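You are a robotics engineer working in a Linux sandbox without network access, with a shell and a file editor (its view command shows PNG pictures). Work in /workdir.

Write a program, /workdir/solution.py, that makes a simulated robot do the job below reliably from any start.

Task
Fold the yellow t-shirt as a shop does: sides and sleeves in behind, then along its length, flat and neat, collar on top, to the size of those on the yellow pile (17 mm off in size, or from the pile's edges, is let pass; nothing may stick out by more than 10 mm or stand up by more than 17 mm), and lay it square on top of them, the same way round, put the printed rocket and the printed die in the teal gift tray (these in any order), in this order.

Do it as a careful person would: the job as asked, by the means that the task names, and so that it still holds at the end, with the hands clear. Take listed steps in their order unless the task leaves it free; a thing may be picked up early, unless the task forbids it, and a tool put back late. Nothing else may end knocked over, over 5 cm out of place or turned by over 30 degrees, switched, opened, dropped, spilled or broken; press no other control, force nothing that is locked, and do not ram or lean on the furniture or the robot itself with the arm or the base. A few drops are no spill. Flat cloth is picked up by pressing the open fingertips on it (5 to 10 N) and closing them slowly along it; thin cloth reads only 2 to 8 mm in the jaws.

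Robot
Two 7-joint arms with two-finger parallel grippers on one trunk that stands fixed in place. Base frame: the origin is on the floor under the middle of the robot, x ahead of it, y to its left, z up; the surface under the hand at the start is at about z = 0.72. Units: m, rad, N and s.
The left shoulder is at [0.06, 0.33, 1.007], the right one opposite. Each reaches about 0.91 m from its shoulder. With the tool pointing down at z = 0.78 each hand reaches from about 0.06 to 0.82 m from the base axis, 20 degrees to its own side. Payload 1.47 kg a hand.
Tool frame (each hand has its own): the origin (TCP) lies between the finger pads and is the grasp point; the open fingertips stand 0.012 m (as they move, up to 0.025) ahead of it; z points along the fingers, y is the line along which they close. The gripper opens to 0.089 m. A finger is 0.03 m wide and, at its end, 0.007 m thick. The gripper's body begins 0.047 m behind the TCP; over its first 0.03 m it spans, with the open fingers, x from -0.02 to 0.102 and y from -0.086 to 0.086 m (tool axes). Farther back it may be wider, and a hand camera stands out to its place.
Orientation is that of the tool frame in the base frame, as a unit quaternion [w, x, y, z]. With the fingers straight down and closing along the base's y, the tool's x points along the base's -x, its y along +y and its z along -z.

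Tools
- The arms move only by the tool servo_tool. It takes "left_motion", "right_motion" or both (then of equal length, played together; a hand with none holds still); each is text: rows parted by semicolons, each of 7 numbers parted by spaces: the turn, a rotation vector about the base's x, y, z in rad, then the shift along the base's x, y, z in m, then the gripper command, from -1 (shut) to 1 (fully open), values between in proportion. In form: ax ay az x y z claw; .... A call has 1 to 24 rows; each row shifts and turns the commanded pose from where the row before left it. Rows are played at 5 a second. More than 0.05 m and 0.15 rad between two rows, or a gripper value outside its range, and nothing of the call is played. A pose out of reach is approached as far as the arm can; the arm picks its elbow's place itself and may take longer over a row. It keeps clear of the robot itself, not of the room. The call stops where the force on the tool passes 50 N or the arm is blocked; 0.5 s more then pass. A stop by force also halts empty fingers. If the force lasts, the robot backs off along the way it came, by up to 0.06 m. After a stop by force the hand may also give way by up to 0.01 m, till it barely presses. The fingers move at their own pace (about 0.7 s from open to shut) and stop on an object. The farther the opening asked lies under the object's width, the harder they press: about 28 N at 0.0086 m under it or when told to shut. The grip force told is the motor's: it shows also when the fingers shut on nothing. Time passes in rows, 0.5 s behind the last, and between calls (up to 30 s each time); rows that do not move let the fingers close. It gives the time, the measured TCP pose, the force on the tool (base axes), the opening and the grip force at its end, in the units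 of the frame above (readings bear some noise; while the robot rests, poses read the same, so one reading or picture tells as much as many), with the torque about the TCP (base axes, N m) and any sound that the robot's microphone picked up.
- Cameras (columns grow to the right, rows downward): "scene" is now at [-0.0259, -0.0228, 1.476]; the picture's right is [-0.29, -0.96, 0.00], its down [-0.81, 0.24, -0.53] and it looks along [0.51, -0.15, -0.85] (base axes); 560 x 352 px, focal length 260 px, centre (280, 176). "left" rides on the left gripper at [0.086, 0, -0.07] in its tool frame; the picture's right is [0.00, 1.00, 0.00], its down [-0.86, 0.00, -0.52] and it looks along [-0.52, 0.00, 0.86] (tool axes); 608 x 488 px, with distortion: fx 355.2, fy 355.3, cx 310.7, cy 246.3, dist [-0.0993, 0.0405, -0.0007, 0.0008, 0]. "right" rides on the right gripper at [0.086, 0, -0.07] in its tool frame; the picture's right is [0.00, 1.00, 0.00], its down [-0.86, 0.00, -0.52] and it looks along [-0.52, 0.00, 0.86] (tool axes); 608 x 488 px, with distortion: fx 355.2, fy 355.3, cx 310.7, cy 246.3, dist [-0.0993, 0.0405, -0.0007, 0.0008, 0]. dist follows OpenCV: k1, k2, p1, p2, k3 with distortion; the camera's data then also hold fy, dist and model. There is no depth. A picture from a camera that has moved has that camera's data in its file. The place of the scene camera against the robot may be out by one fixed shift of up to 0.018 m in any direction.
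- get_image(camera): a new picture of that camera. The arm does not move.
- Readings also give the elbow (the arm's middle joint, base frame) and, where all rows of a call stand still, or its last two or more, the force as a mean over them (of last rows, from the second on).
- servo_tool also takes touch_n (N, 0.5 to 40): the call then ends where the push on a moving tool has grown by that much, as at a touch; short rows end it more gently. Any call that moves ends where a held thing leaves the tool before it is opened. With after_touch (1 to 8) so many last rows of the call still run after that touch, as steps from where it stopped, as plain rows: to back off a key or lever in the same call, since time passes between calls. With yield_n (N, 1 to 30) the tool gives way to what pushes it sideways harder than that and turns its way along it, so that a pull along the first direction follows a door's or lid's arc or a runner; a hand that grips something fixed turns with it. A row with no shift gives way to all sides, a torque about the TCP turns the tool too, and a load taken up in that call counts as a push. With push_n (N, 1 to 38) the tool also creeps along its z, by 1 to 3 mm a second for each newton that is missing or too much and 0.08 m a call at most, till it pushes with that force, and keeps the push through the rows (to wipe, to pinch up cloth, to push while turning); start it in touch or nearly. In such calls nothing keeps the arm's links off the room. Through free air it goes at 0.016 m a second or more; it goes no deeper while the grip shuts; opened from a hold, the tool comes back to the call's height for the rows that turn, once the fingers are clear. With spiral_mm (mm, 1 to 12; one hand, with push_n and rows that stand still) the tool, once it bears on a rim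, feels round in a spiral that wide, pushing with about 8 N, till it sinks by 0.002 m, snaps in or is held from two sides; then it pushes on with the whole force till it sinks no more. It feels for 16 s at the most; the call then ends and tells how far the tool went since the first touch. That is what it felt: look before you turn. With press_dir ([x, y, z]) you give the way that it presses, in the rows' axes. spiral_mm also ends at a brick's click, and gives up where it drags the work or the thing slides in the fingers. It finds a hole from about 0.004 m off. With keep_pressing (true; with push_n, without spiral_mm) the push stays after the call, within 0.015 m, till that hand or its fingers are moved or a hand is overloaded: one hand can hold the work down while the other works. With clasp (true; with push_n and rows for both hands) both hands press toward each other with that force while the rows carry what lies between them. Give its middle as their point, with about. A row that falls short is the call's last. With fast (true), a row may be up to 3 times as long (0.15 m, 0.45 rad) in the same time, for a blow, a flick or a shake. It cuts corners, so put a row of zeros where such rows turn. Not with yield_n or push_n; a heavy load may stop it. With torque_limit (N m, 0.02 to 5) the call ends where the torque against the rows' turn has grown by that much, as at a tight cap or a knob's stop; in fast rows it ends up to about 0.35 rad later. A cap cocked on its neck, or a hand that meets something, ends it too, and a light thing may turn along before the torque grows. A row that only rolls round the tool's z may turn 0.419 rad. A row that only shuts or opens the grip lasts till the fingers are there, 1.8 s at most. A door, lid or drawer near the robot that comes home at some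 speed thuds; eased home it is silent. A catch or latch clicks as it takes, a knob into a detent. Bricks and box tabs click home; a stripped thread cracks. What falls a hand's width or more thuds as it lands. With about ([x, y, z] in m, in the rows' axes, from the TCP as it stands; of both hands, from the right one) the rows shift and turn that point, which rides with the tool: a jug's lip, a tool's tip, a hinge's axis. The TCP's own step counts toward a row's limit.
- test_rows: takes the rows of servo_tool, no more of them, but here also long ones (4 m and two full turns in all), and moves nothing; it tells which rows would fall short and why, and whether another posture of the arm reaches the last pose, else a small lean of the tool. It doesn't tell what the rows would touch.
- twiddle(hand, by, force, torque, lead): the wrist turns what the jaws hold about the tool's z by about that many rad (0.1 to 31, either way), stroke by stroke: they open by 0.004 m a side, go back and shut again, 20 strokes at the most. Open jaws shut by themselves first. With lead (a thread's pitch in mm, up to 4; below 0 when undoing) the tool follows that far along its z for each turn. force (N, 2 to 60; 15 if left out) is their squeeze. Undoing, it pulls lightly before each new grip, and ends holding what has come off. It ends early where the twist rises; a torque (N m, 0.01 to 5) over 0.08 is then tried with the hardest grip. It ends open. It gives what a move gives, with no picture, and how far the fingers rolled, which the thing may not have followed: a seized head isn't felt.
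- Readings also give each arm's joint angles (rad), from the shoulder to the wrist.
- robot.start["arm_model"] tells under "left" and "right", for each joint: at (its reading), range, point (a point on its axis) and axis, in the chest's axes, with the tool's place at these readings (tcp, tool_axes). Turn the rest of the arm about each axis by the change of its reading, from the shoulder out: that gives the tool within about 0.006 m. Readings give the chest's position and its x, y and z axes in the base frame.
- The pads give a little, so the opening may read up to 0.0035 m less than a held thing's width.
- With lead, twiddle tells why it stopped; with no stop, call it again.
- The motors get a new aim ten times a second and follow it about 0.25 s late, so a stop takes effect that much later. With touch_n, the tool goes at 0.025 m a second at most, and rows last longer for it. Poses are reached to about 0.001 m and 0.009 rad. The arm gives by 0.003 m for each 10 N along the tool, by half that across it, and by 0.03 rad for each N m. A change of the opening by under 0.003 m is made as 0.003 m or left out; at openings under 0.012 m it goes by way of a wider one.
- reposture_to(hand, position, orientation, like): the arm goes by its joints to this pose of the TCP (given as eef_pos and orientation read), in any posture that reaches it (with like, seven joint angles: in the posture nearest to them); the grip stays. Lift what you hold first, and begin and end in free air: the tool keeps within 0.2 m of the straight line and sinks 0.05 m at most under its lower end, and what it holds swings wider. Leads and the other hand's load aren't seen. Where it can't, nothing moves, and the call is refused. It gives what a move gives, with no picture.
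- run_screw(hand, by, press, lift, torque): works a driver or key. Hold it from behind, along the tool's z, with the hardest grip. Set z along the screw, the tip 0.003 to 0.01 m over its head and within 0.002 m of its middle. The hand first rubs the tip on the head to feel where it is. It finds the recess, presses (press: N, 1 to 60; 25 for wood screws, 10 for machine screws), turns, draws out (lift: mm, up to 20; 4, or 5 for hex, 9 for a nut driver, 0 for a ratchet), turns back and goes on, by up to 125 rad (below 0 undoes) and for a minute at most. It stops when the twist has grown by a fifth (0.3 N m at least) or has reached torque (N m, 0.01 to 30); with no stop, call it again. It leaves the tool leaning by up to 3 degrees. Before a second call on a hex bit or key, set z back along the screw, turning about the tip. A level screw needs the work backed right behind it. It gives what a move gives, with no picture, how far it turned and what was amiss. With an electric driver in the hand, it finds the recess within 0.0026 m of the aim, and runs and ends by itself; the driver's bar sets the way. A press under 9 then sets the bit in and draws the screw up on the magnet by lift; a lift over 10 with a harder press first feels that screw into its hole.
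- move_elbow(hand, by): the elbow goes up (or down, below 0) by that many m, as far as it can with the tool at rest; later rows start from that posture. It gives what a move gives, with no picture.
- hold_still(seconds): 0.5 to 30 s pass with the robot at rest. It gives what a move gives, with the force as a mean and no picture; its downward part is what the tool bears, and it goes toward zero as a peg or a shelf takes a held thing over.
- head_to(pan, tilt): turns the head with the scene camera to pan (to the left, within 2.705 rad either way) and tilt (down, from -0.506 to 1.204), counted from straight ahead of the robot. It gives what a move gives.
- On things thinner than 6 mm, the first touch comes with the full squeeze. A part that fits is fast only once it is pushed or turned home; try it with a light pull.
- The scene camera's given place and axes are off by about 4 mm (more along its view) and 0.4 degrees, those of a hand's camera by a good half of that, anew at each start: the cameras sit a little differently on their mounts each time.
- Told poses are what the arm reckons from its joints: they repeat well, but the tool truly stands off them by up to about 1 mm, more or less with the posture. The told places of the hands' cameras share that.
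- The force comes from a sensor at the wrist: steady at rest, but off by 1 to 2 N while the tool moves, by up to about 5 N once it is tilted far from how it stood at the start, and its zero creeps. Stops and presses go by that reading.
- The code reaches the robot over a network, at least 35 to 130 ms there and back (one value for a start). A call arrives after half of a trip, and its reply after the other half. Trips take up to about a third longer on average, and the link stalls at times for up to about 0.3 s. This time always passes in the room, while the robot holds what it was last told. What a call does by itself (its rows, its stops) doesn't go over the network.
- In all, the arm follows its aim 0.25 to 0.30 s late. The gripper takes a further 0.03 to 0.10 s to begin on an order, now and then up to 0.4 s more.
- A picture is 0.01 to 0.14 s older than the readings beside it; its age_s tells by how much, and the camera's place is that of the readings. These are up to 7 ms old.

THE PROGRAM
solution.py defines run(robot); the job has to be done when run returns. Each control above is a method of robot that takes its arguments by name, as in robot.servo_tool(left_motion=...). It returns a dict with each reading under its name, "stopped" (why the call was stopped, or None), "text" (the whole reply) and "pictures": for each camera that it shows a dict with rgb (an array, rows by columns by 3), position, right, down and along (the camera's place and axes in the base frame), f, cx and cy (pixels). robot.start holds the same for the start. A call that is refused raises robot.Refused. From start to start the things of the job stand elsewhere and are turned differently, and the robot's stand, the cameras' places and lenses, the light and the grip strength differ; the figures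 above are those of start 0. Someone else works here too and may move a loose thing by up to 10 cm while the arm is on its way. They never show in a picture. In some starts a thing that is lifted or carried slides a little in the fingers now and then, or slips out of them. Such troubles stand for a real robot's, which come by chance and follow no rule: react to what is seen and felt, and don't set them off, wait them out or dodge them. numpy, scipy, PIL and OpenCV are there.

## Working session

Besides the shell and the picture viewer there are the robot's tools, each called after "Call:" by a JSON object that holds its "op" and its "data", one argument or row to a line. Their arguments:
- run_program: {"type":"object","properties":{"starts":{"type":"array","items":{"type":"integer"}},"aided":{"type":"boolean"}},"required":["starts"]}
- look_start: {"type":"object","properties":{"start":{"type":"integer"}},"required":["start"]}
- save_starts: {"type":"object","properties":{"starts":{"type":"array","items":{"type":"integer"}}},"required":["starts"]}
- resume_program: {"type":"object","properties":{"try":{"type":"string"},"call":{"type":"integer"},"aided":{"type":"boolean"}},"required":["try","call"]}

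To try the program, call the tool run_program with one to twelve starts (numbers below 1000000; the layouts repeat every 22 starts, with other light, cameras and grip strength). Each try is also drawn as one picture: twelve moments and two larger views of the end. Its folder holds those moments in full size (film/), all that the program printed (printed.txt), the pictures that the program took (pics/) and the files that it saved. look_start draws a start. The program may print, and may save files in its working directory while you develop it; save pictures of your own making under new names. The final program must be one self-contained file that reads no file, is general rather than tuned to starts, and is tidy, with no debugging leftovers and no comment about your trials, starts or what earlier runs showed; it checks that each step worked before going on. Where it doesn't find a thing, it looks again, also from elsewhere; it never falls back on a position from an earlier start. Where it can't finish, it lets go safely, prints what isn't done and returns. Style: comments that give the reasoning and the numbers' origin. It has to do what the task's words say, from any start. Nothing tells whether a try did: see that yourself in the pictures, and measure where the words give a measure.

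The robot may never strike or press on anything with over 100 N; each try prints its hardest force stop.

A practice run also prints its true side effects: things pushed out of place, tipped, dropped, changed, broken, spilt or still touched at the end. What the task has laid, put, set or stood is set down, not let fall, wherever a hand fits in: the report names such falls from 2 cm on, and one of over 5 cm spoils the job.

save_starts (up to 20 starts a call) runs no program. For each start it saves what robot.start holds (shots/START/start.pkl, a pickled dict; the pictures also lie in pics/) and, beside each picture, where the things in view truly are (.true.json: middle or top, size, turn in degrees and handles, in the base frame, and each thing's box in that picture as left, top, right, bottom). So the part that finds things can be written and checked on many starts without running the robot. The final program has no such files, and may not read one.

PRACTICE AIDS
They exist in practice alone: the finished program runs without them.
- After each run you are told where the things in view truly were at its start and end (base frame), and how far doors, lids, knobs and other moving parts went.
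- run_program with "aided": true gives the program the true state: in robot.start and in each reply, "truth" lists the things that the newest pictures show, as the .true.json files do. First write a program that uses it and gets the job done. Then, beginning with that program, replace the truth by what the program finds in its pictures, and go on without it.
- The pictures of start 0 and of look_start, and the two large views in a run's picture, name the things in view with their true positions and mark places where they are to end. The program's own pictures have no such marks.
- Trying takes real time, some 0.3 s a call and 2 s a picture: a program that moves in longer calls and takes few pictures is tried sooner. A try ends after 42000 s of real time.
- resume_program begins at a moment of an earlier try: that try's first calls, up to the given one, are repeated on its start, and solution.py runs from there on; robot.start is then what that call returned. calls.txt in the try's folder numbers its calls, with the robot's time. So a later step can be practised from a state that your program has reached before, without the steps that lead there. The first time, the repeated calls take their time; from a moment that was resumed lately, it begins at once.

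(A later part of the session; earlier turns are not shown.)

```bash
cd /workdir; ls runs | tail -20; wc -l src/*.py
```

```text
007_start62
007_start84
008_start14
008_start16
008_start18
008_start19
008_start20
008_start3
008_start4
008_start40
008_start62
008_start7
008_start84
008_start9
009_start11
009_start16
009_start17
009_start2
009_start4
009_start7
  260 src/a_rig.py
  202 src/b_vision.py
  525 src/c_steps.py
   50 src/dry.py
   43 src/harness.py
 1080 total
```

```bash
cd /workdir; cat src/a_rig.py
```

```text
"""Fold the yellow t-shirt, lay it on the yellow pile, put the rocket and the die in the tray.

Limp cloth stays flat only while two hands keep an edge of it taut, so every fold is two-handed:
  1. The shirt lies face up. Both hands lift it by one side's fold line and lay it down on its
     face, across the robot's front: that turns it over and makes the first side fold at once.
  2. The other side and its sleeve are turned over the back.
  3. The inner end is turned over onto the outer end.
  4. Only one arm reaches the pile, so that arm draws it nearer. Both hands lay the shirt on it,
     and the pile is pushed back to where it stood.
  5. The rocket and the die are set in the tray.

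All places are given as if the pile stood on the robot's right; Rig mirrors them when it doesn't.
The OUTER hand is the one on the pile's side. Heights count from the table top. Units: m, rad, N.
"""
import cv2
import numpy as np
from scipy.spatial.transform import Rotation

PI = np.pi
INNER, OUTER = 'inner', 'outer'
HANDS = (INNER, OUTER)

# From the robot's description.
TABLE_Z = 0.72
OPEN = 0.089
SHOULDER = {INNER: np.array([0.06, 0.33]), OUTER: np.array([0.06, -0.33])}
SHOULDER_HEIGHT = 1.007 - TABLE_Z
TIP_NARROW, TIP_WIDE = 0.024, 0.012     # fingertips ahead of the TCP, jaws narrow and wide open
CAMERA_ON_TOOL = (0.086, 0.0, -0.07)
TOOL_DOWN = Rotation.from_quat([0, 1, 0, 0])
# From arm_model: the wrist lies 0.271 behind the fingertips and 0.076 aside, and upper arm and
# forearm add up to 0.648. The arm is kept a little short of stretched, and not tightly folded.
WRIST_BEHIND, WRIST_ASIDE = 0.271, 0.076
WRIST_FARTHEST, WRIST_NEAREST = 0.633, 0.21


class Trouble(Exception):
    """A step didn't work."""


def vec(*values):
    return np.array(values, float)


def unit(angle):
    return vec(np.cos(angle), np.sin(angle))


def azimuth(v):
    return float(np.arctan2(v[1], v[0]))


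def wrap(angle):
    return (angle + PI) % (2 * PI) - PI


def left_of(v):
    return vec(-v[1], v[0])


def norm(v):
    return float(np.linalg.norm(v))


# ------------------------------------------------------------------------------------ poses
# A pose is [x, y, height, yaw, lean x, lean y, gap] of the fingertips. At yaw 0 the hand's camera
# is on the robot's side; the lean is the angle by which the fingers point off the vertical.

def pose(xy, height, yaw, lean=(0, 0), gap=0.0):
    return vec(xy[0], xy[1], height, yaw, lean[0], lean[1], gap)


def shifted(q, by=(0, 0), up=0.0, height=None, turn=0.0, lean=None, gap=None):
    return pose(q[:2] + by, q[2] + up if height is None else height, q[3] + turn,
                q[4:6] if lean is None else lean, q[6] if gap is None else gap)


def rotation_of(q):
    return Rotation.from_rotvec([q[5], -q[4], 0]) * Rotation.from_rotvec([0, 0, q[3]]) * TOOL_DOWN


def tcp_of(q):
    return vec(q[0], q[1], q[2] + TABLE_Z) - TIP_NARROW * rotation_of(q).apply([0, 0, 1])


def yaw_for(hand, xy, camera_azimuth):
    """The yaw that puts the camera that way, on the branch that the last joint can reach.

    That joint is at its stop when the camera is under the forearm. The forearm comes in a little
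    from the outside (0.45 rad, by the start's joint angles), as the elbow stands out.
    """
    middle = azimuth(xy - SHOULDER[hand]) + (PI - 0.45) * (1 if hand == INNER else -1)
    return middle + wrap(camera_azimuth - PI - middle)


def wrist_distance(hand, q):
    tool = rotation_of(q).apply([0, 0, 1])
    arm = vec(*(q[:2] - SHOULDER[hand]), q[2] - SHOULDER_HEIGHT) - WRIST_BEHIND * tool
    aside = vec(arm[0], arm[1], 0)
    aside -= tool * (aside @ tool)
    return norm(arm - WRIST_ASIDE * aside / norm(aside))


def within_reach(hand, q, way=None):
    """The pose, leaning just enough (along `way`, else from the shoulder) for the arm to get there."""
    outward = unit(azimuth(q[:2] - SHOULDER[hand]))
    way = outward if way is None else way * np.sign(way @ outward)
    for _ in range(35):
        distance = wrist_distance(hand, q)
        if WRIST_NEAREST <= distance <= WRIST_FARTHEST:
            break
        q = shifted(q, lean=q[4:6] + way * (0.02 if distance > WRIST_FARTHEST else -0.02))
    return q


def camera_pose(hand, xy, height, heading=0.0, tilt=0.35):
    """The pose that holds the camera over xy. Tilted 0.35, the part of its picture that is clear
    of the fingers lies evenly about the vertical."""
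    q = pose(xy, 0, yaw_for(hand, xy, heading), tilt * unit(heading), OPEN)
    q[:3] = vec(xy[0], xy[1], height) - rotation_of(q).apply(CAMERA_ON_TOOL - vec(0, 0, TIP_NARROW))
    return q


class Rig:
    """The robot, seen in the mirrored frame and moved by poses."""

    def __init__(self, robot):
        self.robot, self.reading = robot, robot.start
        self.aim = {}
        self.set_mirror(1)

    def set_mirror(self, mirror):
        self.mirror = vec(1, mirror, 1)
        self.side = dict(zip(HANDS, ('left', 'right')[::mirror]))
        for hand in HANDS:
            self.aim[hand] = self.measured(hand, min(OPEN, self.read(hand, 'opening')))

    def read(self, hand, name):
        return self.reading[f'{self.side[hand]}_{name}']

    def measured(self, hand, gap=0.0):
        w, *axis = self.read(hand, 'orientation')
        rotation = Rotation.from_quat([*(vec(*axis) * self.mirror * self.mirror[1]), w])
        tool = rotation.apply([0, 0, 1])
        tips = vec(*self.read(hand, 'eef_pos')) * self.mirror + TIP_NARROW * tool
        lean = unit(azimuth(tool)) * np.arctan2(norm(tool[:2]), -tool[2])
        yaw = (Rotation.from_rotvec([-lean[1], lean[0], 0]) * rotation * TOOL_DOWN.inv()).as_rotvec()[2]
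        # The last joint tells how many whole turns belong to the yaw.
        rolled = (self.read(hand, 'joint angles')[6] + PI) * (1 if hand == INNER else -1)
        about = azimuth(tips[:2] - SHOULDER[hand]) + rolled
        return pose(tips, tips[2] - TABLE_Z, about + wrap(yaw - about), lean, gap)

    def aim_at_measured(self, *hands):
        for hand in hands:
            self.aim[hand] = self.measured(hand, self.aim[hand][6])
            # A pressing hand is held above its aim: by arm and pads, 0.5 mm for each newton.
            self.aim[hand][2] -= 0.0005 * max(0.0, self.read(hand, 'contact_force')[2])

    def holds(self, hand):
        """Empty jaws shut to nothing; the thinnest pinch of cloth reads 2 mm."""
        return self.read(hand, 'opening') > 0.001 and self.read(hand, 'grasp_force') > 3

    def _rows(self, paths):
        rows = {}
        for hand, path in paths.items():
            lines = []
            for a, b in zip([self.aim[hand]] + path, path):
                turn = (rotation_of(b) * rotation_of(a).inv()).as_rotvec() * self.mirror * self.mirror[1]
                shift = (tcp_of(b) - tcp_of(a)) * self.mirror
                lines.append(' '.join(f'{v:.5f}' for v in (*turn, *shift, 2 * b[6] / OPEN - 1)))
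            rows[f'{self.side[hand]}_motion'] = '; '.join(lines)
        return rows

    def _fill_in(self, paths, step, rows):
        """Cuts the way to each next pose into rows short enough for servo_tool (0.05 m, 0.15 rad)."""
        filled = {hand: [] for hand in paths}
        at = {hand: self.aim[hand] for hand in paths}
        for poses in zip(*paths.values()):
            count = rows
            for hand, q in zip(paths, poses):
                count = max(count, norm(tcp_of(q) - tcp_of(at[hand])) / step, norm((q - at[hand])[3:6]) / 0.13)
            count = int(np.ceil(count - 1e-6))
            for hand, q in zip(paths, poses):
                filled[hand] += [at[hand] + (q - at[hand]) * i / count for i in range(1, count + 1)]
                at[hand] = q
        return filled

    def reaches(self, paths):
        """Whether the arms get through these poses, clear of each other."""
        try:
            return 'fall short' not in self.robot.test_rows(**self._rows(paths))['text']
        except self.robot.Refused:
            return False

    def move(self, paths, step=0.045, rows=1, **options):
        """Takes each hand through its pose or list of poses. With touch_n, tells whether it touched."""
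        paths = {hand: path if isinstance(path, list) else [path] for hand, path in paths.items()}
        left, setbacks = self._fill_in(paths, step, rows), 0
        while any(left.values()):
            part = {hand: path[:24] for hand, path in left.items()}
            self.reading = self.robot.servo_tool(**self._rows(part), **options)
            self.aim.update({hand: path[-1] for hand, path in part.items()})
            stopped = self.reading['stopped'] or ''
            size = 2 if 'push_n' in options else 3      # a pushing hand finds its own height
            off = max(norm((self.measured(hand) - self.aim[hand])[:size]) for hand in part)
            if stopped or off > 0.008 or 'push_n' in options:
                self.aim_at_measured(*part)
            if 'as much as was asked' in stopped:
                return True
            if stopped and 'left the tool' not in stopped:
                raise Trouble(stopped)
            if not stopped and (off <= 0.008 or ('push_n' in options and off <= 0.02)):
                left = {hand: path[24:] for hand, path in left.items()}
                if 'push_n' in options:
                    left = {hand: [shifted(q, height=self.aim[hand][2]) for q in path]
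                            for hand, path in left.items()}
                continue
            # The call ended early: go on from the row after the one where the hands are.
            setbacks += 1
            if setbacks > 4:
                raise Trouble('an arm cannot get where it is needed')
            gaps = sum(np.linalg.norm((np.array(path) - self.aim[hand])[:, :6] * [1, 1, 1, .2, .2, .2], axis=1)
                       for hand, path in part.items())
            onward = int(np.argmin(gaps)) + setbacks
            left = self._fill_in({hand: path[min(onward, len(path) - 1):] for hand, path in left.items()}, step, 1)
        return False

    def picture(self, hand):
        shot = dict(self.robot.get_image(camera=self.side[hand])['pictures'][self.side[hand]])
        for name in ('position', 'right', 'down', 'along'):
            shot[name] = vec(*shot[name]) * self.mirror
        return shot

    def rise(self, *hands, to=0.13):
        low = {hand: within_reach(hand, shifted(self.aim[hand], height=to))
               for hand in hands if self.aim[hand][2] < to - 0.01}
        if low:
            self.move(low)

    def travel(self, goals):
        """Goes to the goals over everything on the table; the tallest thing there is 0.08 high."""
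        self.rise(*goals)
        paths = {}
        for hand, goal in goals.items():
            goal = shifted(goal, height=max(goal[2], 0.13))
            paths[hand] = [within_reach(hand, self.aim[hand] + (goal - self.aim[hand]) * part)
                           for part in (0.5, 1.0)]
        self.move(paths)
        self.aim_at_measured(*goals)

    def parked(self, hand):
        xy = SHOULDER[hand] + vec(0.40, 0.0)
        return pose(xy, 0.22, yaw_for(hand, xy, 0.0), gap=self.aim[hand][6])

    def look(self, xy, height, hand=OUTER, heading=0.0, tilt=0.35):
        """A picture from above xy, with the other hand out of the way."""
        other = INNER if hand == OUTER else OUTER
        self.travel({hand: camera_pose(hand, xy, height, heading, tilt), other: self.parked(other)})
        return self.picture(hand)
```

```bash
cd /workdir; cat src/b_vision.py
```

```text
# ----------------------------------------------------------------------------------- seeing

def camera_matrix(shot):
    return np.array([[shot['f'], 0, shot['cx']], [0, shot.get('fy', shot['f']), shot['cy']], [0, 0, 1]], float)


def to_table(shot, pixels, height):
    """Where the rays of these pixels meet the level plane at that height."""
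    rays = cv2.undistortPoints(np.asarray(pixels, float).reshape(-1, 1, 2), camera_matrix(shot),
                               vec(*shot['dist']))[:, 0]
    rays = rays[:, :1] * shot['right'] + rays[:, 1:] * shot['down'] + shot['along']
    drop = TABLE_Z + height - shot['position'][2]
    return shot['position'][:2] + rays[:, :2] * drop / np.minimum(rays[:, 2:], -1e-3)


def to_pixels(shot, xy, height):
    """The pixels of points at that height; those far outside the lens's field land at -1."""
    offset = np.concatenate([xy, np.full_like(xy[..., :1], TABLE_Z + height)], -1) - shot['position']
    depth = np.maximum(offset @ shot['along'], 1e-3)
    x, y = offset @ shot['right'] / depth, offset @ shot['down'] / depth
    k1, k2, p1, p2, k3 = shot['dist']
    r2 = np.minimum(x * x + y * y, 2.0)
    radial = 1 + k1 * r2 + k2 * r2 ** 2 + k3 * r2 ** 3
    x, y = (x * radial + 2 * p1 * x * y + p2 * (r2 + 2 * x * x),
            y * radial + p1 * (r2 + 2 * y * y) + 2 * p2 * x * y)
    matrix = camera_matrix(shot)
    pixels = np.stack([matrix[0, 0] * x + matrix[0, 2], matrix[1, 1] * y + matrix[1, 2]], -1)
    return np.where(r2[..., None] < 2.0, pixels, -1).astype(np.float32)


def colours(shot):
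    """Masks by colour. The grey table gives the white balance; ratios make them blind to shade."""
    if 'colours' not in shot:
        rgb = cv2.GaussianBlur(shot['rgb'].astype(np.float32), (0, 0), 0.8) + 3
        greyish = (rgb.min(2) > 0.65 * rgb.max(2)) & (rgb.min(2) > 45)
        if greyish.mean() > 0.03:
            grey = np.median(rgb[greyish], axis=0)
            rgb *= grey.mean() / grey
        r, g, b = np.moveaxis(rgb, 2, 0)
        # The shirts have blue/green near 0.27 and wood near 0.5. Halfway to grey, 0.6, is where
        # a blurred edge truly lies, so the wider test counts next to the narrow one.
        warm = (g > 0.6 * r) & (g < 1.05 * r) & (r > 35)
        sure = cv2.morphologyEx((warm & (b < 0.42 * g)).astype(np.uint8), cv2.MORPH_OPEN, np.ones((3, 3)))
        masks = {'yellow': warm & (b < 0.6 * g) & (cv2.dilate(sure, np.ones((7, 7))) > 0),
                 'print': (b > 0.95 * r) & (b > 1.08 * g),
                 'rocket': (r > 1.9 * g) & (r > 1.9 * b) & (r > 25),
                 'die': (b > 1.6 * r) & (b > 1.35 * g) & (b > 25),
                 'tray': (g > 1.6 * r) & (b > 1.35 * r) & (b < 1.2 * g) & (g > 20),
                 'grey': rgb.min(2) > 0.75 * rgb.max(2)}
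        shot['colours'] = {name: mask.astype(np.uint8) for name, mask in masks.items()}
    return shot['colours']


def contours_of(mask, least=20):
    found = cv2.findContours(mask, cv2.RETR_EXTERNAL, cv2.CHAIN_APPROX_NONE)[0]
    return [contour[:, 0] for contour in found if len(contour) >= least]


def clear_of_fingers(shot):
    """The part of a hand camera's picture in which the wide open fingers never stand."""
    rows, columns = shot['rgb'].shape[:2]
    finger = vec((.20, .59), (.32, .59), (.35, .74), (.27, 1), (0, 1), (0, .87), (.11, .79))
    fingers = [(corners * (columns, rows)).astype(np.int32) for corners in (finger, (1.02, 0) + finger * (-1, 1))]
    return cv2.fillPoly(np.ones((rows, columns), np.uint8), fingers, 0)


def area_of(outline):
    return cv2.contourArea(outline.astype(np.float32))


def depth_inside(outline, xy):
    """How far the point lies inside the outline; below 0 outside."""
    return cv2.pointPolygonTest(outline.astype(np.float32), (float(xy[0]), float(xy[1])), True)


def yellow_outline(shot, near, height):
    """The outline, on the table, of the yellow thing at that place."""
    outlines = [to_table(shot, contour, height) for contour in contours_of(colours(shot)['yellow'], 150)]
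    best = max(outlines, key=lambda outline: depth_inside(outline, near), default=None)
    if best is None or depth_inside(best, near) < -0.08:
        raise Trouble('no yellow cloth is seen where it should lie')
    return best


def yellow_map(shots, height, cell=0.002):
    """The outlines of all that is yellow within the arms' reach, put together from several pictures."""
    corner = vec(0.12, -0.9)
    grid = np.stack(np.meshgrid(np.arange(corner[0], 1.02, cell), np.arange(corner[1], 0.9, cell)), -1)
    votes = np.zeros(grid.shape[:2], np.float32)
    for shot in shots:
        pixels = to_pixels(shot, grid, height)
        seen = cv2.remap(clear_of_fingers(shot), pixels, None, cv2.INTER_NEAREST)
        yellow = cv2.remap(colours(shot)['yellow'].astype(np.float32), pixels, None, cv2.INTER_LINEAR)
        # The steeper a view, the less the height of a thing shifts its outline.
        slant = np.linalg.norm(grid - shot['position'][:2], axis=-1)
        votes += seen * (yellow - 0.5) * np.exp(-(slant / 0.2) ** 2)
    mask = cv2.morphologyEx((votes > 0).astype(np.uint8), cv2.MORPH_OPEN, np.ones((3, 3)))
    return [corner + contour * cell for contour in contours_of(mask, 100)]


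def span(outline, way, at, half=0.005):
    """How far the outline goes back and forth along `way`, in the lane `at` to the left of it."""
    lane = outline[abs(outline @ left_of(way) - at) <= half] @ way
    if len(lane) < 2:
        raise Trouble('the cloth has not the shape that it should have')
    return float(lane.min()), float(lane.max())


def box_of(outline, way):
    """The least rectangle round the outline: middle, the axis nearest `way`, length, width."""
    angle = np.radians(cv2.minAreaRect((outline * 1000).astype(np.float32))[2])
    axis = max((unit(angle + i * PI / 2) for i in range(4)), key=lambda axis: axis @ way)
    s, t = outline @ axis, outline @ left_of(axis)
    middle = axis * (s.min() + s.max()) / 2 + left_of(axis) * (t.min() + t.max()) / 2
    return middle, axis, float(np.ptp(s)), float(np.ptp(t))


def shift_onto(points, outline, guess):
    """The shift that lays the points on the outline, and how far off they stay on average."""
    for _ in range(30):
        gaps = outline[None] - (points + guess)[:, None]
        nearest = gaps[np.arange(len(points)), np.linalg.norm(gaps, axis=2).argmin(1)]
        guess = guess + 1.5 * nearest.mean(0)
    return guess, float(np.linalg.norm(nearest, axis=1).mean())


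def rectangle(middle, axis, length, width):
    corners = [middle + axis * length * i / 2 + left_of(axis) * width * j / 2
               for i, j in ((1, 1), (-1, 1), (-1, -1), (1, -1), (1, 1))]
    return np.concatenate([np.linspace(a, b, 20, endpoint=False) for a, b in zip(corners, corners[1:])])


class FlatShirt:
    """The spread shirt. `axis` is its middle line, away from the robot, at `middle` to the left."""

    def __init__(self, outline):
        def lopsidedness(angle):
            axis = unit(angle)
            s, t = outline @ axis, outline @ left_of(axis)
            mirrored = np.stack([s, 2 * centre @ left_of(axis) - t], 1)[::4]
            gaps = np.linalg.norm(mirrored[:, None] - np.stack([s, t], 1)[None], axis=2)
            return float(gaps.min(1).mean())

        moments = cv2.moments((outline * 1000).astype(np.float32))
        centre = vec(moments['m10'], moments['m01']) / moments['m00'] / 1000
        angle = min(np.radians(np.arange(-45, 46, 3)), key=lopsidedness)
        angle = min(angle + np.radians(np.arange(-2, 2.1, 0.25)), key=lopsidedness)
        self.outline, self.centre, self.lopsided = outline, centre, lopsidedness(angle)
        self.axis = unit(angle)
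        self.inward = left_of(self.axis)
        self.middle = centre @ self.inward
        # The sleeves, where the shirt is widest, are nearer to the collar than to the hem.
        sleeve = outline[np.argmax(abs(outline @ self.inward - self.middle))]
        self.collar_far = bool((sleeve - centre) @ self.axis > 0)


class Pile:
    """A folded shirt or a pile of them from above; `collar` points from its fold to its collar."""

    def __init__(self, shot, near, height):
        self.outline = yellow_outline(shot, near, height)
        inside = np.zeros_like(colours(shot)['print'])
        cv2.fillPoly(inside, [np.round(to_pixels(shot, self.outline, height)).astype(np.int32)], 1)
        rows, columns = np.nonzero(cv2.erode(inside, np.ones((9, 9))) & colours(shot)['print'])
        if len(rows) < 100:
            raise Trouble('no print is seen on top of the pile')
        self.print = to_table(shot, np.stack([columns, rows], 1), height + 0.005).mean(0)
        # The neck leaves the collar's end bare, so the print lies toward the fold.
        middle = box_of(self.outline, unit(0))[0]
        self.middle, self.collar, self.length, self.width = box_of(self.outline, middle - self.print)


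# Height, and least and greatest area as seen from above, with room for slanting views.
THINGS = {'rocket': (0.062, 0.0003, 0.004), 'die': (0.028, 0.0004, 0.003), 'tray': (0.03, 0.008, 0.035)}


def sightings(shot, name):
    """The outlines of what has that thing's colour and size and stands on the grey table."""
    height, least, greatest = THINGS[name]
    masks = colours(shot)
    mask = cv2.morphologyEx(masks[name], cv2.MORPH_CLOSE, np.ones((3, 3)))
    clear = cv2.erode(clear_of_fingers(shot), np.ones((5, 5)), borderValue=0)
    found = []
    for contour in contours_of(mask):
        outline = to_table(shot, contour, height / 2)
        filled = cv2.fillPoly(np.zeros_like(mask), [cv2.convexHull(contour)], 1)
        ring = cv2.dilate(filled, np.ones((15, 15))) - cv2.dilate(filled, np.ones((7, 7)))
        x, y = outline.mean(0)
        if (least < area_of(cv2.convexHull(outline.astype(np.float32))) < greatest and 0.15 < x < 1.0
                and abs(y) < 0.7 and clear[contour[:, 1], contour[:, 0]].mean() > 0.8
                and max(masks['grey'][ring > 0].mean(), masks['tray'][ring > 0].mean()) > 0.45):
            found.append(outline)
    return found


def best_sighting(shots, name):
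    """The thing as seen from most nearly above it, or None."""
    seen = [(norm(outline.mean(0) - shot['position'][:2]), outline)
            for shot in shots for outline in sightings(shot, name)]
    return min(seen, key=lambda pair: pair[0])[1] if seen else None
```

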